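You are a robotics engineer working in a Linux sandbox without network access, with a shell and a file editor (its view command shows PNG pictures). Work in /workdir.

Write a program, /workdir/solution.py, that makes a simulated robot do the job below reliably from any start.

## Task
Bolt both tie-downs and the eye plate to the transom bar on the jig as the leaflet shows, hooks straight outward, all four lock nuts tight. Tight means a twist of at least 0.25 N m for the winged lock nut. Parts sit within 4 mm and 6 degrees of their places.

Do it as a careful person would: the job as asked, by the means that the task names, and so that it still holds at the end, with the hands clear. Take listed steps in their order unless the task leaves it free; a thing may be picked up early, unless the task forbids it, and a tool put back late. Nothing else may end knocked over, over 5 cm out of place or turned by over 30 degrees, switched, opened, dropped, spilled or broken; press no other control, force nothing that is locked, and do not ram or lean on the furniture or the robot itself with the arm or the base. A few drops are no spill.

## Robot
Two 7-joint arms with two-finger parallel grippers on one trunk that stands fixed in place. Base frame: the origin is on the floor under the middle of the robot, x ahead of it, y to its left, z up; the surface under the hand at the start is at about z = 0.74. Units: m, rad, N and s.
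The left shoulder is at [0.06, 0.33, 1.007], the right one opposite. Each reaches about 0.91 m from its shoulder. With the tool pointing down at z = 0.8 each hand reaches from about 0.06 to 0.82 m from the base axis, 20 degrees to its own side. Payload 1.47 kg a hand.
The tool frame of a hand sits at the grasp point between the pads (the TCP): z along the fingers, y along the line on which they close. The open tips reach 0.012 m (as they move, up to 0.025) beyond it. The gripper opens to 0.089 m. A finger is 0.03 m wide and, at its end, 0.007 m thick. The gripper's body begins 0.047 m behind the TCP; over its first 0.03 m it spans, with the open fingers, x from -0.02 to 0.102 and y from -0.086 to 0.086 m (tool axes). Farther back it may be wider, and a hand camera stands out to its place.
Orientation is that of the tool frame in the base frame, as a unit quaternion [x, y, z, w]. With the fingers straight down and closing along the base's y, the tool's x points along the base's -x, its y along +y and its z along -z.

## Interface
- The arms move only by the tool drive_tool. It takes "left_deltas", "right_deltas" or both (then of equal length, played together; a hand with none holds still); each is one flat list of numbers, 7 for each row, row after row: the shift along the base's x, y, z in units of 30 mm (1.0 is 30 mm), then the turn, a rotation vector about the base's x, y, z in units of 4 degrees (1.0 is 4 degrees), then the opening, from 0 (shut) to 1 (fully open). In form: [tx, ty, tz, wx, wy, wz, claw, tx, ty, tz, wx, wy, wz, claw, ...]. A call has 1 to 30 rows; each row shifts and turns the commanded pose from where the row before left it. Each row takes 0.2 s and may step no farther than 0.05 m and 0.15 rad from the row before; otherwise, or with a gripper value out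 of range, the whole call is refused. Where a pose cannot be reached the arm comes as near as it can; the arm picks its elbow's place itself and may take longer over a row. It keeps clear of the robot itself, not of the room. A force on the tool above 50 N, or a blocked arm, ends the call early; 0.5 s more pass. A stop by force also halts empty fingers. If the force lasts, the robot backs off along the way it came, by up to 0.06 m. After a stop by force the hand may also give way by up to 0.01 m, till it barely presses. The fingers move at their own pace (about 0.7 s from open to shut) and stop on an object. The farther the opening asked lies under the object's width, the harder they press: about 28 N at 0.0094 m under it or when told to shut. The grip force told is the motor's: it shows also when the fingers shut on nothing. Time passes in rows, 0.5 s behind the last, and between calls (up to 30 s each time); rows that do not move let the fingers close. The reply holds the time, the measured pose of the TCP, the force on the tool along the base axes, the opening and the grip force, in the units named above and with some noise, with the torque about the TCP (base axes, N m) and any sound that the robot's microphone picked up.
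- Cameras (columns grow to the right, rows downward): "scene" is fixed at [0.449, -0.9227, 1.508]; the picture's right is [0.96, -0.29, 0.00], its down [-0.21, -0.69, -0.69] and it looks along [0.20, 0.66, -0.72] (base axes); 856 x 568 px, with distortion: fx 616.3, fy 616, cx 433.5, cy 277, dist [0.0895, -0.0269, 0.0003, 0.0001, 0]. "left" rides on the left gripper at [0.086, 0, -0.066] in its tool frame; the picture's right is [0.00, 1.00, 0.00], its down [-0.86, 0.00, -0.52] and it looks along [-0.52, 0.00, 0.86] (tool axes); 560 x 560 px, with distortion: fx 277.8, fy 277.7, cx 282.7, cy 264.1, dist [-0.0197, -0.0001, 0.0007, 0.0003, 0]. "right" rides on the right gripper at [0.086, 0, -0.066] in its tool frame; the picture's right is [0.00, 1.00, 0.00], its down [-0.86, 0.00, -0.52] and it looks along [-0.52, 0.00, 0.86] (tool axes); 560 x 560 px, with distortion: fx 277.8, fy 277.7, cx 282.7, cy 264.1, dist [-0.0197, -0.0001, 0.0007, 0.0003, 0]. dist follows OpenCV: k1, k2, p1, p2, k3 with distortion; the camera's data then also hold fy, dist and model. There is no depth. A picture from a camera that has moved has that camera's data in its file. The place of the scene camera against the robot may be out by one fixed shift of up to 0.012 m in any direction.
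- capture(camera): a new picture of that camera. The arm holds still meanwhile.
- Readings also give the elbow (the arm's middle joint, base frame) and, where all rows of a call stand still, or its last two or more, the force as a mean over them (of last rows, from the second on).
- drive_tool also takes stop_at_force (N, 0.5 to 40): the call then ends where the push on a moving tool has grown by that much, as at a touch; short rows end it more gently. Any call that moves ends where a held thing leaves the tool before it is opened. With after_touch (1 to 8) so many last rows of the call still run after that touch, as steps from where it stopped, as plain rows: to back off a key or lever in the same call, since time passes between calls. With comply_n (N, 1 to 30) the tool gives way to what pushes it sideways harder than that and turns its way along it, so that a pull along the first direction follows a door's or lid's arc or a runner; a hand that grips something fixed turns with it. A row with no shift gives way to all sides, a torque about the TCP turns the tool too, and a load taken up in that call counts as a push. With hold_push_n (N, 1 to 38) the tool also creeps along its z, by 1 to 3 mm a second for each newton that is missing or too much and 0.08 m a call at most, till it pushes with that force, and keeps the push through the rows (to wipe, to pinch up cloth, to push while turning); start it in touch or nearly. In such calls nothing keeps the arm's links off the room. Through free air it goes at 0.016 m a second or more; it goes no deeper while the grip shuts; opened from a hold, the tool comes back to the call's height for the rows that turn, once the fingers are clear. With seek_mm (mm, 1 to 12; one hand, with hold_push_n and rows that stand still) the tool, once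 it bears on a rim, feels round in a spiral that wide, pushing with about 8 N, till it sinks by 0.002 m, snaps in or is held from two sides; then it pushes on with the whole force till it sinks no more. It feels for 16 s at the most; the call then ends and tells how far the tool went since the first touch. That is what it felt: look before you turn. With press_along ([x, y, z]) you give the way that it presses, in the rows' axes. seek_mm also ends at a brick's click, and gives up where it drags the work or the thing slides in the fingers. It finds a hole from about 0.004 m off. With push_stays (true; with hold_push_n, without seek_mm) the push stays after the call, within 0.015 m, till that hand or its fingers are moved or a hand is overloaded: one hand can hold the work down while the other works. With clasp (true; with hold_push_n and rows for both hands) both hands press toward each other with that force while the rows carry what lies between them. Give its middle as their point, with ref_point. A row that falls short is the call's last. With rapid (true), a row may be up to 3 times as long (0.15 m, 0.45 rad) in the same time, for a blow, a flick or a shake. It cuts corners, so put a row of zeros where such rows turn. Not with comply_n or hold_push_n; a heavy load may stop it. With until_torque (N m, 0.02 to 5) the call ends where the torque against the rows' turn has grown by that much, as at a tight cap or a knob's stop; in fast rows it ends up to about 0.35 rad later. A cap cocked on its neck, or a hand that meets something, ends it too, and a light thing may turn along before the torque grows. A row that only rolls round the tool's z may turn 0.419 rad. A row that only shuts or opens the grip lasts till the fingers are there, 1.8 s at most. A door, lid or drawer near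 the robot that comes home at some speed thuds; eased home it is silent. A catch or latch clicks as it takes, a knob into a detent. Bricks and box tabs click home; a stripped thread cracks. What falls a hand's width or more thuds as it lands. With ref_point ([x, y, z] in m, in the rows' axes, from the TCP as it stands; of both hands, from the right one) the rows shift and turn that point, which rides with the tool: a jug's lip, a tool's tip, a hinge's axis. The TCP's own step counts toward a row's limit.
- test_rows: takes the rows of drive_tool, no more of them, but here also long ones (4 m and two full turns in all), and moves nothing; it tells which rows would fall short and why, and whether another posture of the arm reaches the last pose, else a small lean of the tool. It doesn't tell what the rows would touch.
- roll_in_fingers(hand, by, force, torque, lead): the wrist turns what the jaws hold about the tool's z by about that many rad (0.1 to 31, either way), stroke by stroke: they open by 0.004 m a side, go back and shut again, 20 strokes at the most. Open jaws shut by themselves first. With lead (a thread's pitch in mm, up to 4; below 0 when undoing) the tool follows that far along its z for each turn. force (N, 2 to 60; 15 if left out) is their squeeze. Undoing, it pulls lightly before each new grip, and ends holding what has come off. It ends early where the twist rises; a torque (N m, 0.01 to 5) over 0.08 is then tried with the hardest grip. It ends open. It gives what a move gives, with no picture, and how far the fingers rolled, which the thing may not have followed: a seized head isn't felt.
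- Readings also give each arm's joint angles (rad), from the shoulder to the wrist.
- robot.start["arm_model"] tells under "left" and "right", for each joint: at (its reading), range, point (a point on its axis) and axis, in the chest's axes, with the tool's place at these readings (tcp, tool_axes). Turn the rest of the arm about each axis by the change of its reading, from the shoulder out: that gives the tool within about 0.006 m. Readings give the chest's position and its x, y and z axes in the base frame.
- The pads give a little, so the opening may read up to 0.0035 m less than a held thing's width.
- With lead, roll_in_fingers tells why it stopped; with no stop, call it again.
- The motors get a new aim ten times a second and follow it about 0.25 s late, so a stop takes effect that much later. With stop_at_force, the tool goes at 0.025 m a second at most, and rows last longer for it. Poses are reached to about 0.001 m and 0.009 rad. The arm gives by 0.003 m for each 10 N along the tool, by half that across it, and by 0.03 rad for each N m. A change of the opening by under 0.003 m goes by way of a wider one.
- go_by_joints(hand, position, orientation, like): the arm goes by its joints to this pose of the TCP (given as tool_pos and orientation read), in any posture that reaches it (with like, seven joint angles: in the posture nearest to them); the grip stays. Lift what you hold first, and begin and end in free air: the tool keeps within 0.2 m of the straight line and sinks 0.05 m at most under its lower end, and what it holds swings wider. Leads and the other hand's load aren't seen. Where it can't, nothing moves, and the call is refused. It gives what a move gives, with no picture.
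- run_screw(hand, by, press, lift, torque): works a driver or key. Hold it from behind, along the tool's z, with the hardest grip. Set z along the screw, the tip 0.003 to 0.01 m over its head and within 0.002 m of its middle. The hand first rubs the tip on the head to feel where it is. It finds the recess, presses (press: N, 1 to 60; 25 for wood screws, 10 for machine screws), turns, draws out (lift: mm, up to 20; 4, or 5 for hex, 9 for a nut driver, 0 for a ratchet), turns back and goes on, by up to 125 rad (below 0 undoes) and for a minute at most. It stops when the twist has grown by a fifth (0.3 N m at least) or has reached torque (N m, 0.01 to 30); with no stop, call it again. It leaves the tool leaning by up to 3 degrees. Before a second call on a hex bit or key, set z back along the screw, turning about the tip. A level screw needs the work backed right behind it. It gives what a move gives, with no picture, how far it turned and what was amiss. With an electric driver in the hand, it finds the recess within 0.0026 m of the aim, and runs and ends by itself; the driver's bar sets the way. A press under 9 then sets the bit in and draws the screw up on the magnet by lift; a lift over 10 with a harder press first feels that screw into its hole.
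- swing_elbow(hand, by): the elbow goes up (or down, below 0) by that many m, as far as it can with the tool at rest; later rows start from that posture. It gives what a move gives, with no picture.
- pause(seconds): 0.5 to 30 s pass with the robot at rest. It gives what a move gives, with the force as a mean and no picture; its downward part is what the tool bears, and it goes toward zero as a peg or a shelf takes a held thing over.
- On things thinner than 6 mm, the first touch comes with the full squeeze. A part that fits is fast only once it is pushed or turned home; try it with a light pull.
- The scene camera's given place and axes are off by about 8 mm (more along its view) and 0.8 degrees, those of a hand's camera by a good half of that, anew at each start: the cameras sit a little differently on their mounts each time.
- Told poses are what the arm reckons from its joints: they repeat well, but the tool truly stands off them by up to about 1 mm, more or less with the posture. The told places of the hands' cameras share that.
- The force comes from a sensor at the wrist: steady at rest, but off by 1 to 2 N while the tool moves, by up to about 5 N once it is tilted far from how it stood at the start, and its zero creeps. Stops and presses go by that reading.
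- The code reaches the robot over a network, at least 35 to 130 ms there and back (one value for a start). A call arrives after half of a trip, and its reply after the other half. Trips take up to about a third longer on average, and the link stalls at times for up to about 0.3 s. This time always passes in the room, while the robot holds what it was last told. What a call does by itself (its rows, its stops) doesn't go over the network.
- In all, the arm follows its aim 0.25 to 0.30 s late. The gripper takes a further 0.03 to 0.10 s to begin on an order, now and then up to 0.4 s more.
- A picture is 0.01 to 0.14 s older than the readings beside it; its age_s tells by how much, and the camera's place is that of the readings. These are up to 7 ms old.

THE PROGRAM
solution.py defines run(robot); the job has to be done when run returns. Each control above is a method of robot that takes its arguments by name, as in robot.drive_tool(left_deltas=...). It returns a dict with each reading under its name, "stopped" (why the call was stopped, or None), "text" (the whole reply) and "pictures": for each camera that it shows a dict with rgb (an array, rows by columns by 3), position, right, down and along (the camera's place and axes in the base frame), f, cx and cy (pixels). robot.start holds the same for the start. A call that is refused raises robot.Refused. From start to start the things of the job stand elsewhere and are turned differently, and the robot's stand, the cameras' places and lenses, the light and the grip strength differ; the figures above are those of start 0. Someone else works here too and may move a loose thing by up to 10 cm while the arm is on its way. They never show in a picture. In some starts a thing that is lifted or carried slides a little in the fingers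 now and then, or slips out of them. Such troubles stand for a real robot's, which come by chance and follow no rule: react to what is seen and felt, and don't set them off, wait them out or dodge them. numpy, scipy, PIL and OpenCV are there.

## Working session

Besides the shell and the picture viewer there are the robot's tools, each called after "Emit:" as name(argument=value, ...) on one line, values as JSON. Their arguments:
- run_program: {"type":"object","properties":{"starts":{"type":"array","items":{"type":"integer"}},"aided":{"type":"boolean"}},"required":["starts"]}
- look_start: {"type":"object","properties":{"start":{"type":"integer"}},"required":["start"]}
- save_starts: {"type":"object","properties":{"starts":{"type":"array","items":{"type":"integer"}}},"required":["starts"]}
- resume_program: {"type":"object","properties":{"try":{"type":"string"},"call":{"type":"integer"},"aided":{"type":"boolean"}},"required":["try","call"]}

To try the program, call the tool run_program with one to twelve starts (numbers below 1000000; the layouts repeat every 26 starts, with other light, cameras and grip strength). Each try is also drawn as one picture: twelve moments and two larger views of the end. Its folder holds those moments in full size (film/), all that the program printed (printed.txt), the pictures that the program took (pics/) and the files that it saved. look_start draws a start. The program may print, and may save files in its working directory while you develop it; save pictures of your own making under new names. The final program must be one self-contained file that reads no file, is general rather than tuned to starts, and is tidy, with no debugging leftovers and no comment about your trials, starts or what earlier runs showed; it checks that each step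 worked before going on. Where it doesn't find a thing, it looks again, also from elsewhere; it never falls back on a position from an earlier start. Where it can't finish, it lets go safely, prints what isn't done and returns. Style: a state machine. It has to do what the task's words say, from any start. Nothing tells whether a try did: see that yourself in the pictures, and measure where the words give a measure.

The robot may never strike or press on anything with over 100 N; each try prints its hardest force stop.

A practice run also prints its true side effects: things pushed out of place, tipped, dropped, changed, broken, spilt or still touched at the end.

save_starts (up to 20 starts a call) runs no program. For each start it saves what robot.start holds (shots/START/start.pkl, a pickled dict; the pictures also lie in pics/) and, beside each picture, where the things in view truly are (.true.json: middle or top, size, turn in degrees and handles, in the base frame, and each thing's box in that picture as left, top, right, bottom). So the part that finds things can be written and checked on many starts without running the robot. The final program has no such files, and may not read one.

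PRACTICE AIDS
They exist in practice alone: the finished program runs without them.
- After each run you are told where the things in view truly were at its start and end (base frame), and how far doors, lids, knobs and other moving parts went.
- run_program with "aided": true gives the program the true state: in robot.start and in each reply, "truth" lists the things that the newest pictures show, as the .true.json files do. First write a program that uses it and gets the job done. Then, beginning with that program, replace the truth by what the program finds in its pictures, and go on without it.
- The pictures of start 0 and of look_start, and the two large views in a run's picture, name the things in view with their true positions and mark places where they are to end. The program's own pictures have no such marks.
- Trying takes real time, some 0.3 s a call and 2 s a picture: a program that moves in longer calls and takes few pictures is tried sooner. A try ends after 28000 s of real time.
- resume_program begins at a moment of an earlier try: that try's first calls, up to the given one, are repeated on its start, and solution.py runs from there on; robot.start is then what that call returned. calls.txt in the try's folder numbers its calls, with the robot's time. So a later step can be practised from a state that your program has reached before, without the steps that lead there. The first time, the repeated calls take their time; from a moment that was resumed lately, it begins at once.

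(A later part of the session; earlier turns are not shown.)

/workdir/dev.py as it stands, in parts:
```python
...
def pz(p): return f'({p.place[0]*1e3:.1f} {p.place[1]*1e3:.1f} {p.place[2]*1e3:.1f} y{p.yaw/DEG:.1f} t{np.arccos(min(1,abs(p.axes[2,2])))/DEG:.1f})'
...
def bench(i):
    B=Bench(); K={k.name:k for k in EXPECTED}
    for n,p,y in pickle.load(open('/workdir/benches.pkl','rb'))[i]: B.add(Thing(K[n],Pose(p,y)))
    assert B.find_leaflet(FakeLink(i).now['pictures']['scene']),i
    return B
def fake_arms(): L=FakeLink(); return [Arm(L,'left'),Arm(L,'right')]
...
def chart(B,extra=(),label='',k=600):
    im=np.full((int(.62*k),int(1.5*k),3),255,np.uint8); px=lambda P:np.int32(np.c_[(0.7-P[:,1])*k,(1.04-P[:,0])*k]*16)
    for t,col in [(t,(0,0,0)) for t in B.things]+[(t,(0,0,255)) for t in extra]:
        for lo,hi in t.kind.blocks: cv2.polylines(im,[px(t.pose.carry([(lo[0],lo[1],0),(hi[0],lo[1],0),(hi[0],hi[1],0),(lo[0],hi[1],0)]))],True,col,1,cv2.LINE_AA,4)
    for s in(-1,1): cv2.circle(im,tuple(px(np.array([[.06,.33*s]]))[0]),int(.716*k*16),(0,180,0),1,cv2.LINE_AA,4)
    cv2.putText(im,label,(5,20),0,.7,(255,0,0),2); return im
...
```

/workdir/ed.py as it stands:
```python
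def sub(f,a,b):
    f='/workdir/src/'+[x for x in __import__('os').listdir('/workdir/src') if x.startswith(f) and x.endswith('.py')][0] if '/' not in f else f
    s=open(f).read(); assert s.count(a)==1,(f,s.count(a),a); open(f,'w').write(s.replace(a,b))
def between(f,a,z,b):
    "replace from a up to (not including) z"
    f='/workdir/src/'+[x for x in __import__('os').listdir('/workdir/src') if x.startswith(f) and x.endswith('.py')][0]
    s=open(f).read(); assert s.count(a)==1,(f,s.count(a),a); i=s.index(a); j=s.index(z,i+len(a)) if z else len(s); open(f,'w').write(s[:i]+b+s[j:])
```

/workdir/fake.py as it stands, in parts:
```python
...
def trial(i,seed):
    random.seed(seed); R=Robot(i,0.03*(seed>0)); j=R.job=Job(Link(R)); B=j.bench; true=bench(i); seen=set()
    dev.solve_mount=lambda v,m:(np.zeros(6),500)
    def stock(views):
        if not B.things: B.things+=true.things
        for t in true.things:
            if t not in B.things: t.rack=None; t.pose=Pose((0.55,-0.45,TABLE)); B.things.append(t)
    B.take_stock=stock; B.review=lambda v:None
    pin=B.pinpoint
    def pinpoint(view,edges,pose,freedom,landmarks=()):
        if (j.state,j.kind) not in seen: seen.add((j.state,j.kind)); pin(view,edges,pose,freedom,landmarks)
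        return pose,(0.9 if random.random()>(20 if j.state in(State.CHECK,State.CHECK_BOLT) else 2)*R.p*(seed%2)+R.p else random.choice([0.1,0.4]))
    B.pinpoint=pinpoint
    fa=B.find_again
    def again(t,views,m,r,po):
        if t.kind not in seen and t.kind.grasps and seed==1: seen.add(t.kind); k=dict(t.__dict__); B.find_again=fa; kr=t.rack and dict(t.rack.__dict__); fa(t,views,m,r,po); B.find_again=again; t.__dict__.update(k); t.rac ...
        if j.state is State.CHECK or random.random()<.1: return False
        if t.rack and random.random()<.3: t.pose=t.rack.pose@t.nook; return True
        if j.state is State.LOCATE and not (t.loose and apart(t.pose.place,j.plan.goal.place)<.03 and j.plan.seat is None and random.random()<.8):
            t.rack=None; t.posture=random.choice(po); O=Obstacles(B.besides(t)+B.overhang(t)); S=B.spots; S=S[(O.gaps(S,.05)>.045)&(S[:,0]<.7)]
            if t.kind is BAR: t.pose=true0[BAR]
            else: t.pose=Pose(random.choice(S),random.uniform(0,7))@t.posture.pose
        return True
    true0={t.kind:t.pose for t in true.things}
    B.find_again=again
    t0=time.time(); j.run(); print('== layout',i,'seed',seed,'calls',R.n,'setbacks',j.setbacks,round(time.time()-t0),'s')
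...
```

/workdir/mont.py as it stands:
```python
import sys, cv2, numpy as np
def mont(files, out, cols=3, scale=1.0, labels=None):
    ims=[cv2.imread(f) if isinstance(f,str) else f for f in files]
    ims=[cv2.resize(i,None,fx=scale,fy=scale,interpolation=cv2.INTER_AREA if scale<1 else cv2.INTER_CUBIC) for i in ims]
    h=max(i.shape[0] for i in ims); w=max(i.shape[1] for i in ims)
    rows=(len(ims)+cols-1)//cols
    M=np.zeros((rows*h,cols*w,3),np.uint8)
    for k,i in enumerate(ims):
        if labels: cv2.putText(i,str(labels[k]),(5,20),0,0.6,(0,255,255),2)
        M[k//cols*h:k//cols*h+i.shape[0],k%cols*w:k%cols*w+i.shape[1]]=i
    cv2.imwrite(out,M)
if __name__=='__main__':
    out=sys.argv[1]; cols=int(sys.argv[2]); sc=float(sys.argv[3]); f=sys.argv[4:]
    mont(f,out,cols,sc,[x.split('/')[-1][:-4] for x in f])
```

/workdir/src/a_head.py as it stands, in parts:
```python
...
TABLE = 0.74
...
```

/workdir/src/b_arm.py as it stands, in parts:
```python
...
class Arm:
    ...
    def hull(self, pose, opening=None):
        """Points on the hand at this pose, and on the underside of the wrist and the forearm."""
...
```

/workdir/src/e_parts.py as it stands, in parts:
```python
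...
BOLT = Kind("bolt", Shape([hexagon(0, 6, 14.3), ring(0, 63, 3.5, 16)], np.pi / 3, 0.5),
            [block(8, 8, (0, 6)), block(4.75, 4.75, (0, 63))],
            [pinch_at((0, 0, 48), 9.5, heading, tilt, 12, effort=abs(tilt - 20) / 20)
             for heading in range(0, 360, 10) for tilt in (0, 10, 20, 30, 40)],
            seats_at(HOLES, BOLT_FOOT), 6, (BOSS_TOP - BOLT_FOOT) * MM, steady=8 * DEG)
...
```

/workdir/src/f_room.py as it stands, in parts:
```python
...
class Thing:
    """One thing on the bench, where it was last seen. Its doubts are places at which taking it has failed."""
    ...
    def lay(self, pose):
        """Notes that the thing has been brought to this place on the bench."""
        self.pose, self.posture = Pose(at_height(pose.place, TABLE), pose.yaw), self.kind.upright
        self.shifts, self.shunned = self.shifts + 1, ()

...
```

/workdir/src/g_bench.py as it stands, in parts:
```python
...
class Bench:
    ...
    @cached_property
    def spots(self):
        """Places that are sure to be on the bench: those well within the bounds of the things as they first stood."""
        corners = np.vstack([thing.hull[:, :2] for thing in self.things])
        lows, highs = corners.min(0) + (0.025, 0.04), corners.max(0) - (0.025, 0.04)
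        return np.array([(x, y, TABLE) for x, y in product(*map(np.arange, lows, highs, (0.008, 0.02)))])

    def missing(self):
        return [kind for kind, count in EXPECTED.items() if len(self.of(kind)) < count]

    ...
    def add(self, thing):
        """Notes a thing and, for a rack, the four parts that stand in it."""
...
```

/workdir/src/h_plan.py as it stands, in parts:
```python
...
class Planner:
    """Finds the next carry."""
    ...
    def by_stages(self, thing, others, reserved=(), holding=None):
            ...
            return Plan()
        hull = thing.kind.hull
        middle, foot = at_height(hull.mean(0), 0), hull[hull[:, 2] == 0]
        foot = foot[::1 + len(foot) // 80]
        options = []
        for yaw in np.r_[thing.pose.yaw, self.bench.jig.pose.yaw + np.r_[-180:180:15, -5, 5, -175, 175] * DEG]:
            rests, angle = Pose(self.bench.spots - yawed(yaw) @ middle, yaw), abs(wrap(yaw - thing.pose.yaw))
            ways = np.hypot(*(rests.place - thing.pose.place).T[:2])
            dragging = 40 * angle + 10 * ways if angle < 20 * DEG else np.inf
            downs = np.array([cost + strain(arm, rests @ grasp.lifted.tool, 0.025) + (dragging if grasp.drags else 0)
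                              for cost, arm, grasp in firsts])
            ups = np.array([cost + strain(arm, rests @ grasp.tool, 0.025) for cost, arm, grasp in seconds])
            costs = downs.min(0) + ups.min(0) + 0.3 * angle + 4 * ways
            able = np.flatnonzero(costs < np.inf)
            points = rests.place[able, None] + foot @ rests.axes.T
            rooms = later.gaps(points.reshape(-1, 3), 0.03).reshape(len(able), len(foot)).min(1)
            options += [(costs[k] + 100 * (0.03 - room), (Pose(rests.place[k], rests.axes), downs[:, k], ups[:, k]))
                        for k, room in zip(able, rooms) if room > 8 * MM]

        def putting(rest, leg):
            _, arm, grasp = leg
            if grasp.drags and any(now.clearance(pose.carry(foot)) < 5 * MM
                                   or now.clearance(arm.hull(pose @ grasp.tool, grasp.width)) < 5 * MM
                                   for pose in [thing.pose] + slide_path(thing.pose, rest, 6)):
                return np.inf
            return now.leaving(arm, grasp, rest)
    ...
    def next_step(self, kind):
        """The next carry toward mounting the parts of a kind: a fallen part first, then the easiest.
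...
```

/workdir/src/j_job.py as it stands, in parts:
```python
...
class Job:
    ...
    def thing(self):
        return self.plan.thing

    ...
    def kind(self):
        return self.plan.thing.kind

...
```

```bash
cd /workdir; cat src/c_view.py src/d_find.py
```

```text
# ---------------------------------------------------------------- pictures


def told_pose(picture):
    axes = np.array([picture["right"], picture["down"], picture["along"]]).T
    return Pose(picture["position"], Rotation.from_matrix(axes).as_matrix())


def edge_field(tones, faint=0.035):
    """Edges as complex numbers: the strength up to 1, at twice the edge's angle from the first axis."""
    slope = (cv2.Sobel(tones, cv2.CV_32F, 1, 0) - 1j * cv2.Sobel(tones, cv2.CV_32F, 0, 1)) / 8
    return (slope ** 2).sum(2) / ((np.abs(slope) ** 2).sum(2) + faint ** 2)


class View:
    """A picture of a hand's camera with its geometry."""

    def __init__(self, picture, mount, camera, width):
        self.rgb = picture["rgb"]
        self.lens = np.array([[picture["f"], 0, picture["cx"]],
                              [0, picture.get("fy", picture["f"]), picture["cy"]], [0, 0, 1.0]])
        self.dist = np.array(picture.get("dist", np.zeros(5)), float)
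        self.told = told_pose(picture)
        self.tool, self.width = self.told @ camera.inverse, width
        self.remount(mount)

    def remount(self, mount):
        """Corrects the told pose by the camera's shift and turn on its mount."""
        self.place = self.told.carry(mount[:3])
        self.axes = self.told.axes @ turn(mount[3:])

    def project(self, points):
        local = (np.asarray(points) - self.place) @ self.axes
        depth = np.maximum(local[..., 2], 1e-3)
        x, y = local[..., 0] / depth, local[..., 1] / depth
        r2 = np.minimum(x * x + y * y, 4.0)
        k1, k2, p1, p2, k3 = self.dist
        gain = 1 + r2 * (k1 + r2 * (k2 + r2 * k3))
        u = x * gain + 2 * p1 * x * y + p2 * (r2 + 2 * x * x)
        v = y * gain + p1 * (r2 + 2 * y * y) + 2 * p2 * x * y
        return np.stack([u * self.lens[0, 0] + self.lens[0, 2], v * self.lens[1, 1] + self.lens[1, 2]], -1)

    def on_level(self, pixels, z):
        """Where the rays of these pixels meet the level z."""
        flat = cv2.undistortPoints(np.asarray(pixels, float).reshape(-1, 1, 2), self.lens, self.dist)[:, 0]
        rays = np.c_[flat, np.ones(len(flat))] @ self.axes.T
        return self.place + rays * ((z - self.place[2]) / rays[:, 2])[:, None]

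    @cached_property
    def colours(self):
        return cv2.GaussianBlur(self.rgb.astype(np.float32) / 255, None, 0.6)

    @cached_property
    def tones(self):
        return np.log(self.colours + 0.12)

    @cached_property
    def edges(self):
        field = edge_field(cv2.GaussianBlur(self.tones, None, 0.6), 0.025)
        return field.real.copy(), field.imag.copy()

    @staticmethod
    def sample(image, pixels):
        return cv2.remap(image, np.asarray(pixels, np.float32), None, cv2.INTER_LINEAR)

    def sees(self, points):
        """Which points the gripper does not hide: those clear of it, and those between its pads."""
        x, y, z = self.tool.inverse.carry(points).T
        held = (np.abs(y) < self.width / 2 - 0.5 * MM) & (np.abs(x) < 0.025) & (np.abs(z) < 0.03)
        return held | (self.sample(self.clear, self.project(points)[:, None])[:, 0] > 0)

    def showing(self, edges, pose):
        """Those of the edges, given in the frame of the pose, that the gripper does not hide."""
        return edges[self.sees(pose.carry(edges[:, :3]))] if len(edges) else edges

    def tone(self, points):
        """How light these points are in blue, which tells steel from wood; not a number where most are hidden."""
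        seen = self.sees(points)
        if seen.mean() < 0.6:
            return np.nan
        return np.median(self.sample(self.tones, self.project(points[seen])[:, None])[..., 2])

    @cached_property
    def clear(self):
        """1 where the picture shows the room, 0 where it shows the gripper."""
        mask = np.zeros(self.rgb.shape[:2], np.uint8)
        mask[3:-3, 3:-3] = 1
        gap, tip = self.width / 2, tip_reach(self.width)
        pieces = [[(gap - 0.001, tip + 0.001), (gap + 0.008, tip + 0.001), (gap - 0.001, tip - 0.06),
                   (gap + 0.008, tip - 0.06)],
                  [(gap, tip - 0.016), (gap + 0.014, tip - 0.016), (gap, tip - 0.06), (gap + 0.03, tip - 0.045)],
                  [(gap, tip - 0.05), (gap + 0.032, tip - 0.043), (0.0, -0.09), (0.07, -0.08)]]
        solids = [[(x, side * y, z) for x in (-0.018, 0.018) for y, z in piece]
                  for piece in pieces for side in (-1, 1)]
        solids.append([(x, y, z) for x in (-0.03, 0.037) for y in (-0.05, 0.05) for z in (-0.085, -0.045)])
        for solid in solids:
            corners = self.project(self.tool.carry(solid))
            cv2.fillConvexPoly(mask, cv2.convexHull(np.clip(corners, -5000, 5000).astype(np.int32)), 0)
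        return cv2.erode(mask, np.ones((5, 5), np.uint8))

    def from_above(self, image, corner, shape, pitch, z):
        """The image laid on the level z (rows along x, columns along y), and where it is valid."""
        x, y = np.meshgrid(np.arange(shape[0]) * pitch, np.arange(shape[1]) * pitch, indexing="ij")
        pixels = self.project(np.stack([x + corner[0], y + corner[1], np.full(shape, z)], -1)).astype(np.float32)
        return (cv2.remap(image, pixels, None, cv2.INTER_LINEAR),
                cv2.remap(self.clear, pixels, None, cv2.INTER_NEAREST))


def bench_matches(views, middle, search):
    """Pairs of pixels that show the same spot of the bench's grain, for each pair of views."""
    pitch, half, size = MM, 18, 500
    corner = np.asarray(middle[:2]) - size * pitch / 2
    grains, valids = [], []
    for view in views:
        light = np.log(view.rgb.astype(np.float32).mean(2) + 10)
        flat, valid = view.from_above(light, corner, (size, size), pitch, TABLE)
        grain = cv2.GaussianBlur(flat, None, 1.4) - cv2.GaussianBlur(flat, None, 5)
        plain = (cv2.GaussianBlur(np.abs(grain), None, 2) < 0.05).astype(np.uint8) & valid
        grains.append(np.clip(grain, -0.05, 0.05))
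        valids.append(cv2.erode(plain, np.ones((2 * half + 3, 2 * half + 3), np.uint8)))
    matches = []
    spots = range(half + search, size - half - search, 16)
    for first, second in combinations(range(len(views)), 2):
        pairs = []
        for i, j in product(spots, spots):
            if not (valids[first][i, j] and valids[second][i, j]):
                continue
            wide = half + search
            score = cv2.matchTemplate(grains[second][i - wide:i + wide + 1, j - wide:j + wide + 1],
                                      grains[first][i - half:i + half + 1, j - half:j + half + 1],
                                      cv2.TM_CCOEFF_NORMED)
            a, b = np.unravel_index(score.argmax(), score.shape)
            if score[a, b] > 0.5 and 0 < min(a, b) and max(a, b) < 2 * search:
                pairs.append([(i, j), (i + a - search + crest(*score[a - 1:a + 2, b]),
                                       j + b - search + crest(*score[a, b - 1:b + 2]))])
        if len(pairs) >= 5:
            spots_seen = np.dstack([corner + np.array(pairs) * pitch, np.full((len(pairs), 2), TABLE)])
            matches.append((views[first], views[first].project(spots_seen[:, 0]),
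                            views[second], views[second].project(spots_seen[:, 1])))
    return matches


def crest(before, at, after):
    """Where the parabola through three samples peaks, in steps from the middle one."""
    return np.clip(0.5 * (before - after) / np.minimum(before - 2 * at + after, -1e-9), -1, 1)


def solve_mount(views, middle):
    """How the camera sits on its mount: so that all views agree on the bench's grain.

    Returns the mount and how many matches it explains.
    """
    scale = np.array([5 * MM] * 3 + [0.5 * DEG] * 3)
    mount, matches = np.zeros(6), []

    def misses(trial, matches):
        for view in views:
            view.remount(trial)
        return [(a.on_level(in_a, TABLE) - b.on_level(in_b, TABLE))[:, :2] / MM for a, in_a, b, in_b in matches]

    def residuals(trial, matches):
        weighted = [miss.ravel() * 0.25 / (match[0].place[2] - TABLE)
                    for miss, match in zip(misses(trial, matches), matches)]
        return np.concatenate(weighted + [0.3 * trial / scale])

    for search, softness in ((26, 3.0), (8, 1.0), (4, 0.6)):
        misses(mount, matches)
        matches = bench_matches(views, middle, search)
        mount = least_squares(residuals, mount, args=(matches,), loss="cauchy", f_scale=softness, x_scale=scale).x
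        agreeing = sum(int((np.hypot(*miss.T) < 1.5).sum()) for miss in misses(mount, matches))
    return mount, agreeing


# ---------------------------------------------------------------- finding things by their edges

LAYER = 3 * MM


def ring(x, z, radius, count=20, arc=(0, 360)):
    """A level circle round (x, 0, z), in mm, as rows of a point and the edge's direction there."""
    angles = (arc[0] + (np.arange(count) + 0.5) / count * (arc[1] - arc[0])) * DEG
    return np.array([[*((radius * unit(a) + [x, 0, z]) * MM), *unit(a + np.pi / 2)] for a in angles])


def stroke(start, end, count):
    """A straight edge between two points given in mm."""
    start, end = np.array(start, float), np.array(end, float)
    way = (end - start) / np.linalg.norm(end - start)
    return np.array([[*((start + share * (end - start)) * MM), *way] for share in (np.arange(count) + 0.5) / count])


def outline(corners):
    return np.vstack([stroke(a, b, round(np.linalg.norm(np.subtract(a, b)) / 3)) for a, b in zip(corners, corners[1:])])


def frame(length, width, z, corner=2.0):
    """The edges of a level rectangle, without its corners."""
    a, b = length / 2, width / 2
    return np.vstack([stroke((corner - a, s * b, z), (a - corner, s * b, z), 24) for s in (-1, 1)]
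                     + [stroke((s * a, corner - b, z), (s * a, b - corner, z), 8) for s in (-1, 1)])


def carried(pose, edges):
    return np.hstack([pose.carry(edges[:, :3]), edges[:, 3:] @ pose.axes.T])


def row_of_four(pitch):
    return (np.arange(4) - 1.5) * pitch


class Shape:
    """A thing's edges in its own frame, and the turn after which they repeat.

    A sweep has to score it at least this high; the contrasts tell it from things with like edges.
    """

    def __init__(self, edges, period, least, contrasts=()):
        self.edges, self.period, self.least, self.contrasts = np.vstack(edges), period, least, contrasts
        self.span = np.hypot(*self.edges[:, :2].T).max()
        self.top = self.edges[self.edges[:, 2] == self.edges[:, 2].max()]

    def laid(self, pose):
        """The shape at a pose over a level; leaning, it has its edges sorted into layers."""
        if pose.axes[2, 2] == 1:
            return self
        edges = carried(pose, self.edges)
        edges[:, 2] = np.round(edges[:, 2] / LAYER) * LAYER
        return Shape([edges], 2 * np.pi, self.least)

    def looks_right(self, views, pose):
        for lighter, darker, least in self.contrasts:
            steps = np.array([view.tone(pose.carry(lighter[:, :3])) - view.tone(pose.carry(darker[:, :3]))
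                              for view in views])
            if np.isnan(steps).all() or np.nanmedian(steps) < least:
                return False
        return True


def sweep(views, shape, middle, reach, feet, obstacles):
    """The poses within reach of middle, on any of the levels feet, where the views show the shape, with scores."""
    pitch = 2 * MM if shape.span > 0.04 else 1.25 * MM
    half = np.ceil((np.asarray(reach) * [1, 1] + shape.span) / pitch).astype(int)
    size = tuple(next_fast_len(2 * h + 1) for h in half)
    corner = np.asarray(middle[:2]) - half * pitch
    x, y = np.meshgrid(*(c + np.arange(n) * pitch for c, n in zip(corner, size)), indexing="ij")

    @cache
    def spectrum(z):
        total, seen, spots = 0, 0, np.dstack([x, y, np.full(size, z + 4 * MM)])[::4, ::4]
        for view in views:
            flat, valid = view.from_above(view.tones, corner, size, pitch, z)
            hidden = obstacles.hide(spots.reshape(-1, 3), view.place).reshape(spots.shape[:2])
            valid = valid & ~hidden.repeat(4, 0).repeat(4, 1)[:size[0], :size[1]]
            total, seen = total + edge_field(flat) * valid, seen + valid
        return fft2((total / np.maximum(seen, 1)).astype(np.complex64))

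    best, best_yaw = np.full((len(feet), *size), -1.0), np.zeros((len(feet), *size))
    for yaw in np.linspace(0, shape.period, 1 + int(shape.period * shape.span / (1.6 * pitch)), endpoint=False):
        totals = np.zeros(best.shape, np.complex64)
        for level in np.unique(shape.edges[:, 2]):
            edges = shape.edges[shape.edges[:, 2] == level]
            cells = np.round(edges[:, :3] @ yawed(yaw).T / pitch).astype(int)
            stencil = np.zeros(size, np.complex64)
            np.add.at(stencil, (cells[:, 0], cells[:, 1]), np.exp(2j * (bearing(edges[:, 3:]) + yaw)))
            totals += np.array([spectrum(round(foot + level, 4)) for foot in feet]) * fft2(stencil).conj()
        score = ifft2(totals).real / len(shape.edges)
        best_yaw[score > best] = yaw
        best = np.maximum(best, score)
    best[:, (np.abs(np.dstack([x, y]) - middle[:2]) > reach).any(2)] = -1
    peaks = np.argwhere((best == maximum_filter(best, (1, 9, 9))) & (best > shape.least))
    peaks = sorted(map(tuple, peaks), key=lambda cell: -best[cell])
    return [(best[k, i, j], Pose((x[i, j], y[i, j], feet[k]), best_yaw[k, i, j])) for k, i, j in peaks]


def agreement(view, points, ways, shifts=np.zeros(3)):
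    """How clearly the view shows an edge that runs this way, at each of the points."""
    along = view.project(points + ways * MM) - view.project(points)
    phase = 2 * np.arctan2(along[:, 0], along[:, 1])
    pixels = view.project(points + shifts.reshape(-1, 1, 3))
    return view.sample(view.edges[0], pixels) * np.cos(phase) + view.sample(view.edges[1], pixels) * np.sin(phase)


def find_edges(view, points, ways, reach):
    """Looks across each edge for the strongest step near it: pixels, their normals, visible, found."""
    pixels = view.project(points)
    along = view.project(points + ways * MM) - pixels
    normals = along[:, ::-1] * [1, -1] / (np.linalg.norm(along, axis=1, keepdims=True) + 1e-9)
    steps = np.arange(-reach - 1, reach + 1.01, 0.5)
    profile = view.sample(view.colours, pixels[:, None] + steps[:, None] * normals[:, None])
    slope = np.linalg.norm(profile[:, 2:] - profile[:, :-2], axis=2)
    inner = slope[:, 1:-1]
    peaks = np.where((inner >= slope[:, :-2]) & (inner >= slope[:, 2:]), inner, 0)
    best = (peaks / (1 + (steps[2:-2] / reach) ** 2)).argmax(1)
    rows = np.arange(len(best))
    offset = steps[2:-2][best] + 0.5 * crest(slope[rows, best], inner[rows, best], slope[rows, best + 2])
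    visible = view.sees(points)
    distinct = peaks[rows, best] > 0.05 * np.minimum(profile.mean((1, 2)) + 0.12, 0.5)
    return pixels + normals * offset[:, None], normals, visible, visible & distinct


def fit(views, edges, pose, freedom, reaches=(4, 2, 1.5), about=None):
    """Moves the pose until the edges lie on those of the views.

    freedom tells how far the pose may be off, along and about its own axes or those of the pose about.
    Returns the pose, and the share of the visible edge points that the views confirm.
    """
    freedom = np.asarray(freedom, float)
    free = freedom > 0
    about = about or pose
    inside = about.inverse @ pose
    change = np.zeros(free.sum() + 3 * len(views))

    def posed(change):
        step = np.zeros(6)
        step[free] = change[:free.sum()] * freedom[free]
        return about @ Pose(step[:3], turn(step[3:])) @ inside

    def placed(change):
        points = posed(change).carry(edges[:, :3])
        return [points + slack * 0.5 * MM * (len(views) > 1) for slack in change[free.sum():].reshape(-1, 3)]

    def misses(change, found):
        return np.concatenate([((view.project(points[ok]) - pixels[ok]) * normals[ok]).sum(1)
                               for view, points, (pixels, normals, _, ok) in zip(views, placed(change), found)])

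    for reach in reaches:
        ways = edges[:, 3:] @ posed(change).axes.T
        found = [find_edges(view, points, ways, reach) for view, points in zip(views, placed(change))]
        softness = 0.25 * reach
        change = least_squares(lambda trial: np.r_[misses(trial, found), 0.3 * trial], change,
                               loss="cauchy", f_scale=softness, max_nfev=12).x
    visible = sum(int(seen.sum()) for _, _, seen, _ in found)
    return posed(change), (np.abs(misses(change, found)) < 0.7).sum() / max(visible, 0.5 * len(edges))


def sight(view, edges, pose, freedom, about=None):
    """Like fit, but first tries the whole of the freedom on a grid."""
    about = about or pose
    inside = about.inverse @ pose
    shown = view.showing(edges, pose)
    if len(shown) < 6:
        return pose, 0.0
    points, ways = inside.carry(shown[:, :3]), shown[:, 3:] @ inside.axes.T
    pitch = 1.5 * np.median(np.linalg.norm(about.carry(points) - view.place, axis=1)) / view.lens[0, 0]
    steps = [pitch] * 3 + [pitch / np.percentile(np.linalg.norm(np.cross(points, axis), axis=1), 80) for axis in np.eye(3)]
    ticks = [np.linspace(-span, span, 1 + 2 * round(span / step)) if span > step else [0.0]
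             for span, step in zip(freedom, steps)]
    shifts = np.array(list(product(*ticks[:3])))
    best = (-np.inf, pose)
    for angles in product(*ticks[3:]):
        turned = about @ Pose((0, 0, 0), turn(angles))
        scores = agreement(view, turned.carry(points), ways @ turned.axes.T, shifts @ about.axes.T).mean(1)
        if scores.max() > best[0]:
            best = (scores.max(), about @ Pose(shifts[scores.argmax()], turn(angles)) @ inside)
    return fit([view], edges, best[1], freedom, (2.5, 1.5), Pose(best[1].carry(pose.inverse.carry(about.place)), about.axes))


def on_level(shift, angle=0.0):
    """The freedom of a thing that stands on something level."""
    return shift, shift, 0, 0, 0, angle


ON_LEVEL = on_level(5 * MM, 5 * DEG)
```

```bash
cd /workdir; sed -n '1,147p;198,262p' src/e_parts.py; cat build.py; cat p.out
```

```text
# ---------------------------------------------------------------- the parts (sizes in mm)


def hexagon(x, z, across_flats):
    corners = [unit(angle) * across_flats / np.sqrt(3) + [x, 0, z] for angle in np.arange(30, 391, 60) * DEG]
    return np.vstack([stroke(a + 0.15 * (b - a), b + 0.15 * (a - b), 4) for a, b in zip(corners, corners[1:])])


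@dataclass(eq=False)
class Grasp:
    """The tool's pose in a part's frame, and the width between the pads there."""
    tool: Pose
    width: float
    room: float
    effort: float
    mounting: float = 0.0
    drags: bool = False
    flush: object = None
    sink: float = 0.0
    inward: float = 0.0
    squeeze: float = 0.02

    @property
    def lifted(self):
        """What the grasp becomes in the air, where a box in a rolled grasp turns flush with the pads."""
        return self.flush or self

    @cached_property
    def drop(self):
        """How high above a flat seat the part has to be let go, for the fingers to stay clear of that seat."""
        lowest = self.tool.carry([(x, 0, tip_reach(self.width)) for x in (-0.015, 0.015)])[:, 2].min()
        return max(0.0, 1.1 * MM - lowest)

    def held(self, reached):
        """The part's pose in the tool's frame, once the pads have centred it from where the tool reached."""
        miss = self.tool.inverse @ reached
        return (self.lifted.tool @ Pose(miss.place * [1, 0, 1], turn(rotvec(miss.axes) * [0, 1, 0]))).inverse


def pinch(tips, width, heading, tilt, roll=0.0, room=12, effort=0.0, **rest):
    """The grasp that has the middle of the finger tips at tips. A very flat one comes down behind and moves inward."""
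    axes = attitude(heading * DEG, tilt * DEG, roll * DEG)
    place = np.array(tips) * MM - axes[:, 2] * tip_reach(width * MM)
    return Grasp(Pose(place, axes), width * MM, room * MM, effort, inward=0.06 * (tilt > 55), **rest)


def pinch_at(spot, width, heading, tilt, depth, aside=0.0, **rest):
    """The grasp that has the spot depth behind the tips, and aside from the pads' middle toward their low side."""
    axes = attitude(heading * DEG, tilt * DEG)
    return pinch(np.array(spot) + depth * axes[:, 2] + aside * axes[:, 0], width, heading, tilt, **rest)


def pinch_shallow(z, width, heading, tilt, **rest):
    """A grasp on a part's upright axis at the height z, with the finger tips reaching little beyond."""
    return pinch_at((0, 0, z), width, heading, tilt, 3.5, np.clip(tilt / 2.2, -9.3, 9.3), **rest)


def pinch_low(spot, width, heading, tilt, depth=7.0, roll=0.0, **rest):
    """A grasp with the finger tips' low corner that deep under the spot, or else down to a touch on the level below."""
    axes, floor = attitude(heading * DEG, tilt * DEG, roll * DEG), 1.2 + (width / 2 + 10) * np.sin(abs(roll) * DEG)
    low = max(floor, spot[2] - depth)
    behind = max(0.65 / np.tan(abs(tilt) * DEG), (spot[2] - low) * np.tan((45 - abs(tilt)) * DEG))
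    tips = at_height(spot, low) + np.sign(tilt) * (15 * axes[:, 0] - behind * unit(heading * DEG))
    return pinch(tips, width, heading, tilt, roll, sink=3.5 * MM * (low < floor + 1), **rest)


def pinch_across(x, width, top, low, heading, tilt, roll, **rest):
    """A grasp across a box that lies along x. Rolled, it holds between one side and the far upper edge."""
    flush = pinch_across(x, width, top, low + 0.95 * abs(roll), heading, tilt, 0, **rest) if roll else None
    low += 15 * np.sin(tilt * DEG) + 10 * np.sin(abs(roll) * DEG)
    span = width * np.cos(roll * DEG) + (top - low) * np.sin(abs(roll) * DEG)
    way = np.sign(roll * np.cos(heading * DEG))
    tips = (x, way * (span * np.cos(roll * DEG) - width) / 2, low + span / 2 * np.sin(abs(roll) * DEG))
    return pinch(tips, span, heading, tilt, roll, flush=flush, **rest)


@dataclass(eq=False)
class Posture:
    """A way to lie on something level: the thing's pose over that level, how it then looks and how it may be taken."""
    pose: Pose
    shape: Shape
    grasps: list
    propped: bool = False


@dataclass(eq=False)
class Kind:
    """A sort of thing: how it looks, what room it takes, how it may be held and where it belongs on the jig.

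    Its play is how far it may be off in the fingers, if the camera can tell that. Let go at a lean under steady, it
    comes to stand upright.
    """
    name: str
    shape: Shape
    blocks: list
    grasps: list = ()
    seats: list = ()
    turns: int = 1
    entry: float = 0.0
    weight: float = 0.0
    twist: float = 0.0
    slides: float = 0.0
    play: tuple = None
    steady: float = 20 * DEG

    def __post_init__(self):
        self.hull = np.vstack([fill(*bounds, 9 * MM) for bounds in self.blocks])
        self.large = self.shape.span > 0.03
        self.upright = Posture(Pose((0, 0, 0)), self.shape, self.grasps)
        self.postures = [self.upright]

    def may_lie(self, shape, leans, width=0.0, waists=(), squeeze=8 * MM, propped=()):
        """Adds postures, given as turns about z, x and y in degrees; the propped ones need something to lean on.

        With waists it is then taken across its width: each gives a height on its axis, the tips' depth and a roll.
        """
        for angles in [*leans, *propped]:
            axes = Rotation.from_euler("zxy", angles, degrees=True).as_matrix()
            pose = Pose(-at_height(axes @ shape.edges[:, :3].mean(0), (self.hull @ axes[2]).min()), axes)
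            grasps = [pinch_low(pose.carry(z * MM * UP) / MM, width, heading + 90 * bool(angles[1]), tilt, depth, roll,
                                room=room, effort=rank + 8 / room + 2 * (tilt > 55), squeeze=squeeze)
                      for rank, (z, depth, roll) in enumerate(waists)
                      for heading, tilt, room in product((0, 180), (-30, -20, -10, 10, 20, 30, 40, 50, 60), (14, 6))]
            grasps = [replace(grasp, tool=pose.inverse @ grasp.tool) for grasp in grasps]
            usual = [grasp for grasp in self.grasps if not grasp.flush and axes[2] @ grasp.tool.axes[:, 2] < -0.6]
            self.postures.append(Posture(pose, shape, grasps or usual, angles in propped))


def seats_at(xs, z, yaws=(0, 0, 0, 0)):
    return [Pose(np.array([x, 0, z]) * MM, yaw) for x, yaw in zip(xs, yaws)]


def washer(name, radius, z, slides=0.0):
    headings = range(0, 360, 10)
    grasps = [pinch_shallow(1, 2 * radius, heading, tilt, room=9, effort=abs(tilt - 20) / 20, squeeze=5.5 * MM)
              for heading in headings for tilt in (0, 10, 20, 30, 40)]
    grasps += [pinch_low((0, 0, 1), 2 * radius, heading, tilt, room=7, effort=abs(abs(tilt) - 20) / 8, squeeze=LIGHT,
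                         mounting=0 if 0 < tilt < 55 else np.inf)
               for heading in headings for tilt in (-20, 10, 20, 35, 60)]
    kind = Kind(name, Shape([ring(0, 2, radius, 32), ring(0, 1.9, 5.85, 16)], 0.0, 0.7),
                [block(0.9 * radius, 0.9 * radius, (0, 2))], grasps, seats_at(HOLES, z), 36, (BOLT_TOP - z) * MM,
                slides=slides, play=on_level(4 * MM), steady=45 * DEG)
    kind.may_lie(kind.shape, [], 2 * radius, [(1, 7, 0), (1, 3.5, 0), (1, 2, 0)], LIGHT,
                 [(0, 0, lean) for lean in (20, 38, 56)])
    return kind


EYE = Kind("eye plate", Shape([frame(132, 40, 3, 9)] + [ring(x, 3, 5.4, 12) for x in HOLES[1:3]], np.pi, 0.7),
           [block(66, 20, (0, 3)), block(3.5, 18, (0, 41))],
           [pinch_at((0, 0, 28), 7, heading, tilt, 14, room=16, effort=abs(tilt - 20) / 20)
            for heading in (90, 270) for tilt in (0, 10, 20, 30, 40, 50)]
           + [pinch_at((0, 0, 20), 36, heading, tilt, 8, effort=tilt / 20, mounting=np.inf)
              for heading in (0, 180) for tilt in (0, 15, 30, 40, 50)],
           seats_at([0], BAR_TOP), 2, (BOLT_TOP - BAR_TOP) * MM, weight=1.6, play=pivoting(5, 0.5))
EYE.may_lie(Shape([EYE.shape.edges], 0, 0.55), [(0, 18, 0)] + [(0, roll, pitch) for roll in (-15, 0, 15) for pitch in (11, 25)])
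STRAP = np.vstack([stroke((72, y, 40), (98, y, 40), 5) for y in (-8, 0, 8)])
TIE = Kind("tie-down",
           Shape([stroke((-18, -16, 3), (-18, 16, 3), 10), ring(0, 3, 5.4, 14)]
                 + [stroke((-12, y, 3), (36, y, 3), 14) for y in (-22, 22)], 2 * np.pi, 0.7,
                 [(ring(8, 3, 16), STRAP, 0.38), (ring(30, 0, 60), STRAP, 0.16)]),
           [block((-18, 48), 22, (0, 3)), block((48, 139), 28, (0, 30)), block((57, 130), 28, (0, 41)),
            block((66, 117), 28, (0, 53)), block((110, 146), 22, (30, 62)), block((139, 198), 20, (0, 20))],
           [pinch_across(93 + 10 * np.tan(tilt * DEG) * np.cos(heading * DEG), 56, 50, 10 - abs(roll) / 6, heading, tilt,
                         roll, room=14, effort=abs(roll) / 6 + tilt / 30,
                         mounting=0 if heading == 180 and roll == 0 else np.inf)
            for heading in (0, 180) for tilt in (0, 10, 20, 30, 40) for roll in (0, -8, 8, -15, 15, -22, 22, -28, 28)],
           seats_at(HOLES[[0, 3]], BAR_TOP, (np.pi, 0)), 1, (BOLT_TOP - BAR_TOP) * MM, weight=2.4,
           play=pivoting(4, 0.7))
TIE.may_lie(TIE.shape, [(0, 0, -9), (0, 0, 9), (0, -15, 0), (0, 15, 0)])
NUT = Kind("wing nut",
           Shape([ring(0, 12, 8.5, 16), ring(0, 12, 6.7, 12)]
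                 + [stroke((s * 14, y, 22), (s * 21, y, 22), 4) for s in (-1, 1) for y in (-2.15, 2.15)], np.pi, 0.5,
                 [(ring(0, 12, 7.6), ring(0, 12, 2), 0.15)]),
           [block(8.5, 8.5, (0, 12)), block(23, 2.2, (7, 22))],
           [pinch_shallow(8, 17, heading + skew, tilt, room=14, effort=abs(tilt) / 15 + abs(skew) / 20,
                          mounting=0 if 0 <= tilt <= 20 else np.inf)
            for heading in (0, 180) for skew in (0, -18, 18) for tilt in (-28, -15, 0, 10, 20, 30, 45, 60)]
           + [pinch_at((0, 0, 18), 46, heading, tilt, 8, effort=2 + abs(tilt) / 15, mounting=np.inf)
              for heading in (90, 270) for tilt in (-28, -15, 0, 15, 30, 45, 60)],
           seats_at(HOLES, BAR_TOP + 5), 36, (BOLT_TOP - BAR_TOP - 5) * MM, twist=80 * DEG, steady=33 * DEG)
WINGS = [outline([(s * x, 2.15, z) for x, z in ((9, 2), (19.7, 6.7), (23.5, 13.5), (21.5, 21.6), (15.5, 21.6), (9, 11))])
         for s in (-1, 1)]
WING_TIPS = [(14, 9, 0), (14, 9, -9), (14, 9, 9)]
NUT_FOOT = [ring(0, 0, 8.5, 16), ring(0, 0, 4.7, 10)]
BLADES = [(stroke((s * 15, 2.15, 8), (s * 19, 2.15, 19), 5), stroke((s * 27, 0, 8), (s * 27, 0, 22), 5), 0.11) for s in (-1, 1)]
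NUT.may_lie(Shape(WINGS + [ring(0, z, 8.5, 6, (30, 150)) for z in (0, 12)], 0, 0.42, BLADES),
            [(-16, 90, 0), (16, 90, 0)], 46, WING_TIPS)
NUT.may_lie(Shape(WINGS + NUT_FOOT, 0, 0.42, BLADES), [(0, 123, 0)], 46, WING_TIPS)
NUT.may_lie(Shape(NUT_FOOT + [stroke((s * 11, y, 3), (s * 20, y, 7), 4) for s in (-1, 1) for y in (-2.15, 2.15)], 0, 0.55),
            [(0, 180, 0)], 46, WING_TIPS)


def seat_marks(kind, seat):
    """The edges, in the jig's frame, of what a part has to meet: a socket's boss, or the tips of bolts."""
    if kind is BOLT:
        return ring(HOLES[seat], BOSS_TOP, 13.3, 32)
    xs = {BAR: HOLES, EYE: HOLES[1:3]}.get(kind, [kind.seats[seat].place[0] / MM])
    return np.vstack([ring(x, BOLT_TOP, 3.4, 16) for x in xs])


def shows_bolt(view, socket):
    """Whether the view shows the tip and both flanks of a bolt that stands upright in the socket."""
    edges = np.vstack([BOLT.shape.top] + [stroke((0, y, 25), (0, y, 60), 8) for y in (-4.75, 4.75)])
    seen, _ = sight(view, edges, Pose(socket.place, bearing(view.place - socket.place)), on_level(4.5 * MM))
    clarity = agreement(view, seen.carry(edges[:, :3]), edges[:, 3:] @ seen.axes.T).mean()
    dbg("check bolt", (seen.place - socket.place) / MM, clarity, err(BOLT, socket))  #D
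    return clarity > 0.33 and apart(seen.place, socket.place) < 4 * MM


STOCK = ((BOLT_RACK, BOLT, 42, 6), (WIDE_RACK, WIDE, 50, 19), (GOLD_RACK, GOLD, 43, 19))
LEAFLET_ORDER = (BOLT, WIDE, BAR, EYE, TIE, GOLD, NUT)
"""build.py [exp.py] [run call]  -> dev solution.py ;  build.py final"""
import sys,glob,pickle,base64,re
a=sys.argv[1:]
src=''.join(open(f).read().rstrip()+'\n\n\n' for f in sorted(glob.glob('/workdir/src/[a-z]_*.py')))
if a==['final']:
    src='\n'.join(l for l in src.split('\n') if not l.endswith('#D')).rstrip()+'\n'
else:
    exp=open(a.pop(0)).read() if a and a[0].endswith('.py') else 'def main(job): job.run()\n'
    res=None
    if a:
        d=glob.glob(f'/workdir/runs/{a[0]}*')[0]; S=[s for s in pickle.load(open(d+'/states.pkl','rb')) if s[0]==int(a[1])]
        s=S[int(a[2]) if len(a)>2 else -1]; print('resume',d,s[:2]); res=(s[0],base64.b64encode(s[2]).decode())
    src+=open('/workdir/src/dbg.py').read()+f'\nRESUME={res!r}\n'+exp+'\ndef run(robot): dev_run(robot,main)\n'
compile(src,'solution.py','exec'); open('/workdir/solution.py','w').write(src)
```

```bash
cd /workdir; export OMP_NUM_THREADS=1; python3 - <<'E'
from ed import *
sub('/workdir/fake.py',"    fa=B.find_again\n","""    real=shows_bolt
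    def shows(view,socket):
        if 'bolt' not in seen: seen.add('bolt'); real(view,socket)
        return random.random()>20*R.p*(seed%2)+R.p
    dev.shows_bolt=shows
    fa=B.find_again
""")
E
sleep 100; cat p.out
```

```text
21 | bol [win]r0:2>[bar]r35/15:20>l20:0 l20:0 r20:0 r20:0 | wid l20:0 r20:0 l20:0 r30:1 | bar r28:5 | eye r15:3>r20:0 | tie l10:1 r20:4>r0:2 43s
24 | bol [eye]r20:1>[bar]rD45:28>[bar]r28/15:9>r20:0 r20:0 r20:0 r20:0 | wid r20:0 r20:0 r20:0 r20:0 | bar r20:1 | eye r20:0 | tie r40/8:6>r0:2 l20:5>l40:2 55s
 3 | bol [eye]r20:1>[tie]r20:6>[bar]rD45:21>l20:0 r20:0 r20:0 r20:0 | wid r20:0 l20:1 r30:1 l30:1 | bar r28/6:7 | eye r20:0 | tie l30:2 l10/8:7>r20:2 34s
13 | bol [bar]rD45:41>[bar]r20/15:10>r20:0 r20:0 r20:0 l20:0 | wid l20:0 l20:1 r30:1 l40:2 | bar r28:2 | eye r20:1 | tie l30:4 r20:4>r0:2 34s
```

```bash
cd /workdir; export OMP_NUM_THREADS=1; cat > t12.py <<'E'
from dev import *
import multiprocessing as mp
def job(i):
    B=bench(i); P=Planner(fake_arms(),B); B.spots; B0=bench(i); moved=[]
    for k in range(6):
        p=P.next_step(BOLT)
        if p.seat is not None or p.thing is None: break
        p.thing.lay(p.goal); moved.append(Thing(p.thing.kind,p.thing.pose)); print(i,p.thing.kind.name,pz(p.goal),round(p.cost))
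    im=chart(B0,moved+B.leaflet,str(i),450)
    S=B.spots; px=lambda P:(int((0.7-P[1])*450),int((1.04-P[0])*450)); cv2.rectangle(im,px(S.min(0)),px(S.max(0)),(255,0,0),1)
    return im
I=list(map(int,sys.argv[1:]))
with mp.Pool(2) as p: ims=p.map(job,I,1)
cv2.imwrite('view/b.png',np.vstack([np.hstack(ims[k:k+2]) for k in range(0,len(ims),2)]))
E
python3 t12.py 21 3 24 13
```

```text
21 wing nut (606.0 -126.0 740.0 y-0.1 t0.0) 2
21 bar (590.0 -506.0 740.0 y-75.1 t0.0) 20
13 bar (812.0 -129.4 740.0 y90.0 t0.0) 41
13 bar (564.0 210.6 740.0 y75.0 t0.0) 10
3 eye plate (572.0 -441.4 740.0 y120.0 t0.0) 1
3 tie-down (597.4 313.6 740.0 y-105.0 t0.0) 6
3 bar (764.0 -581.4 740.0 y89.9 t0.0) 21
24 eye plate (655.9 -467.8 740.0 y90.0 t0.0) 1
24 bar (807.9 -247.8 740.0 y86.9 t0.0) 28
24 bar (591.9 212.2 740.0 y60.0 t0.0) 9
```

View /workdir/view/b.png

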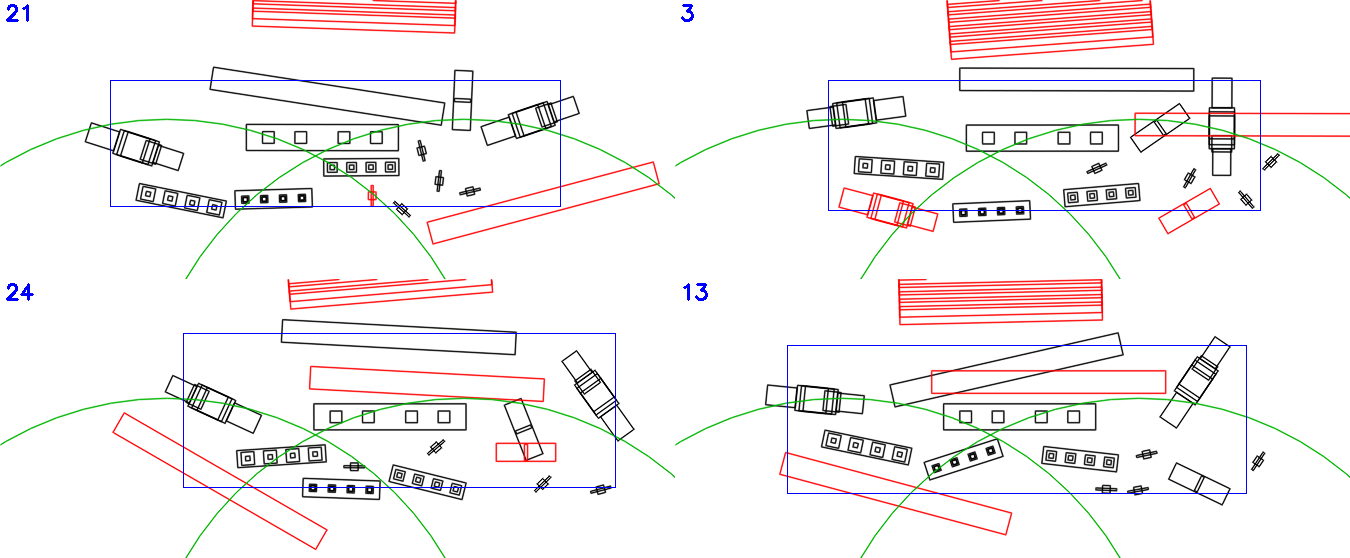

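```bash
cd /workdir; export OMP_NUM_THREADS=1; cat > e1.py <<'E'
from ed import *
between('g_','''    def spots(self):''','''    def missing(self)''','''    def bounds(self):
        """The least and the greatest x and y of the things as they first stood; between them there is sure to be bench."""
        corners = np.vstack([thing.hull[:, :2] for thing in self.things])
        return corners.min(0), corners.max(0)

    @cached_property
    def spots(self):
        """Places on the bench at which a part may be put down."""
        (low, high), margin = self.bounds, (0.025, 0.04)
        ticks = map(np.arange, low + margin, high - margin, (0.008, 0.02))
        return np.array([(x, y, TABLE) for x, y in product(*ticks)])

    def jutting(self, points):
        """How far each point stands out of the bounds, along x and along y."""
        low, high = self.bounds
        return np.abs(points[..., :2] - np.clip(points[..., :2], low, high))

''')
sub('h_','dragging = 40 * angle + 10 * ways','dragging = 40 * angle + 25 * ways')
sub('h_','''.reshape(len(able), len(foot)).min(1)
''','''.reshape(len(able), len(foot)).min(1)
            costs[able] += self.bench.jutting(points).max(1) @ (15, 50)
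''')
E
python3 e1.py; python3 t12.py 21 3 24 13
```

```text
21 wing nut (606.0 -126.0 740.0 y-0.1 t0.0) 2
21 bar (582.0 -406.0 740.0 y-60.1 t0.0) 26
24 eye plate (655.9 -467.8 740.0 y90.0 t0.0) 1
24 bar (807.9 -247.8 740.0 y86.9 t0.0) 30
24 eye plate (623.9 -387.8 740.0 y60.0 t0.0) 1
24 bar (783.9 -387.8 740.0 y60.0 t0.0) 9
```

View /workdir/view/b.png

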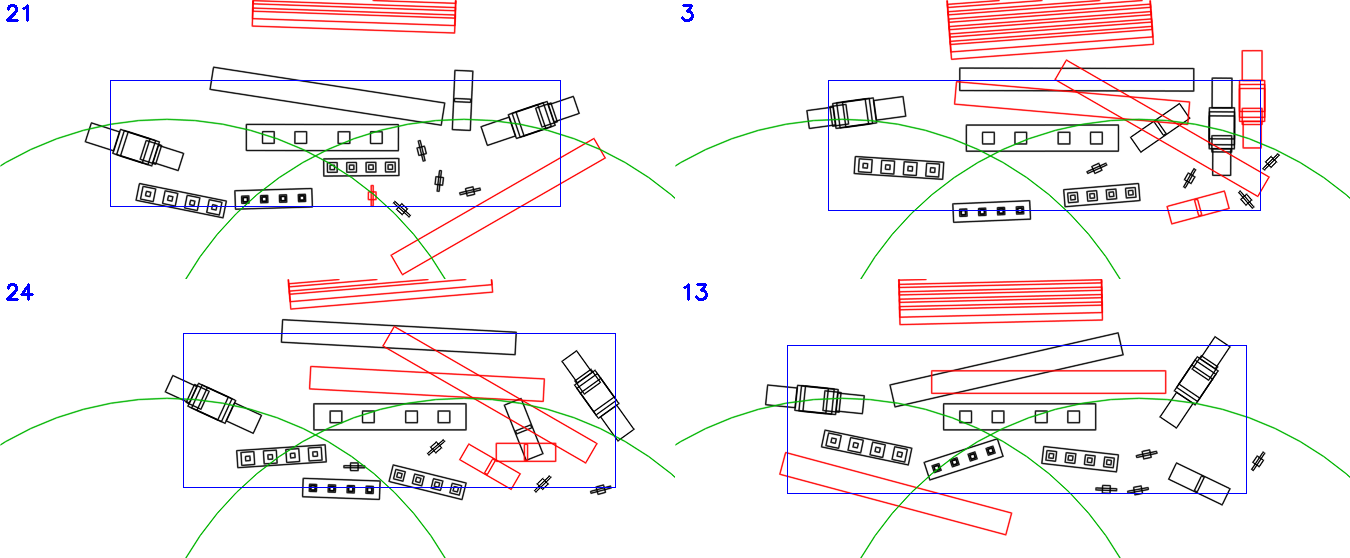

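```bash
cd /workdir; export OMP_NUM_THREADS=1; (timeout 400 python3 -u fake.py 11 0 2 > f1.out 2>&1 &); timeout 400 python3 -u fake.py 21 1 > f2.out 2>&1; sleep 5; tail -n 30 f1.out f2.out
```

```text
==> f1.out <==
Traceback (most recent call last):
  File "/workdir/fake.py", line 70, in <module>
    for seed in map(int,sys.argv[2:] or [0]): trial(int(sys.argv[1]),seed)
                                              ~~~~~^^^^^^^^^^^^^^^^^^^^^^^
  File "/workdir/fake.py", line 68, in trial
    t0=time.time(); j.run(); print('== layout',i,'seed',seed,'calls',R.n,'setbacks',j.setbacks,round(time.time()-t0),'s')
                    ~~~~~^^
  File "/workdir/src/j_job.py", line 64, in run
    self.state = getattr(self, self.state.name.lower())()
                 ~~~~~~~~~~~~~~~~~~~~~~~~~~~~~~~~~~~~~~^^
  File "/workdir/src/j_job.py", line 474, in check
    support = self.confirm()
  File "/workdir/src/j_job.py", line 436, in confirm
    for view in self.glances(pose.carry(edges[:, :3].mean(0)), kind.large):
                ~~~~~~~~~~~~^^^^^^^^^^^^^^^^^^^^^^^^^^^^^^^^^^^^^^^^^^^^^^
  File "/workdir/src/j_job.py", line 430, in glances
    return (self.look(arm, tool) for tool in [arm.aim] * from_here + tools)
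                                             ~~~~~~~~~~^~~~~~~~~~~
TypeError: can't multiply sequence by non-int of type 'numpy.bool'

==> f2.out <==
insert: the part has slipped out of the fingers
check_bolt: the bolt does not stand upright
straighten: the left arm was stopped on its way: blocked
check_bolt: the bolt does not stand upright
check_bolt: the bolt does not stand upright
Traceback (most recent call last):
  File "/workdir/fake.py", line 70, in <module>
    for seed in map(int,sys.argv[2:] or [0]): trial(int(sys.argv[1]),seed)
                                              ~~~~~^^^^^^^^^^^^^^^^^^^^^^^
  File "/workdir/fake.py", line 68, in trial
    t0=time.time(); j.run(); print('== layout',i,'seed',seed,'calls',R.n,'setbacks',j.setbacks,round(time.time()-t0),'s')
                    ~~~~~^^
  File "/workdir/src/j_job.py", line 64, in run
    self.state = getattr(self, self.state.name.lower())()
                 ~~~~~~~~~~~~~~~~~~~~~~~~~~~~~~~~~~~~~~^^
  File "/workdir/src/j_job.py", line 474, in check
    support = self.confirm()
  File "/workdir/src/j_job.py", line 436, in confirm
    for view in self.glances(pose.carry(edges[:, :3].mean(0)), kind.large):
                ~~~~~~~~~~~~^^^^^^^^^^^^^^^^^^^^^^^^^^^^^^^^^^^^^^^^^^^^^^
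  File "/workdir/src/j_job.py", line 430, in glances
    return (self.look(arm, tool) for tool in [arm.aim] * from_here + tools)
                                             ~~~~~~~~~~^~~~~~~~~~~
TypeError: can't multiply sequence by non-int of type 'numpy.bool'
```

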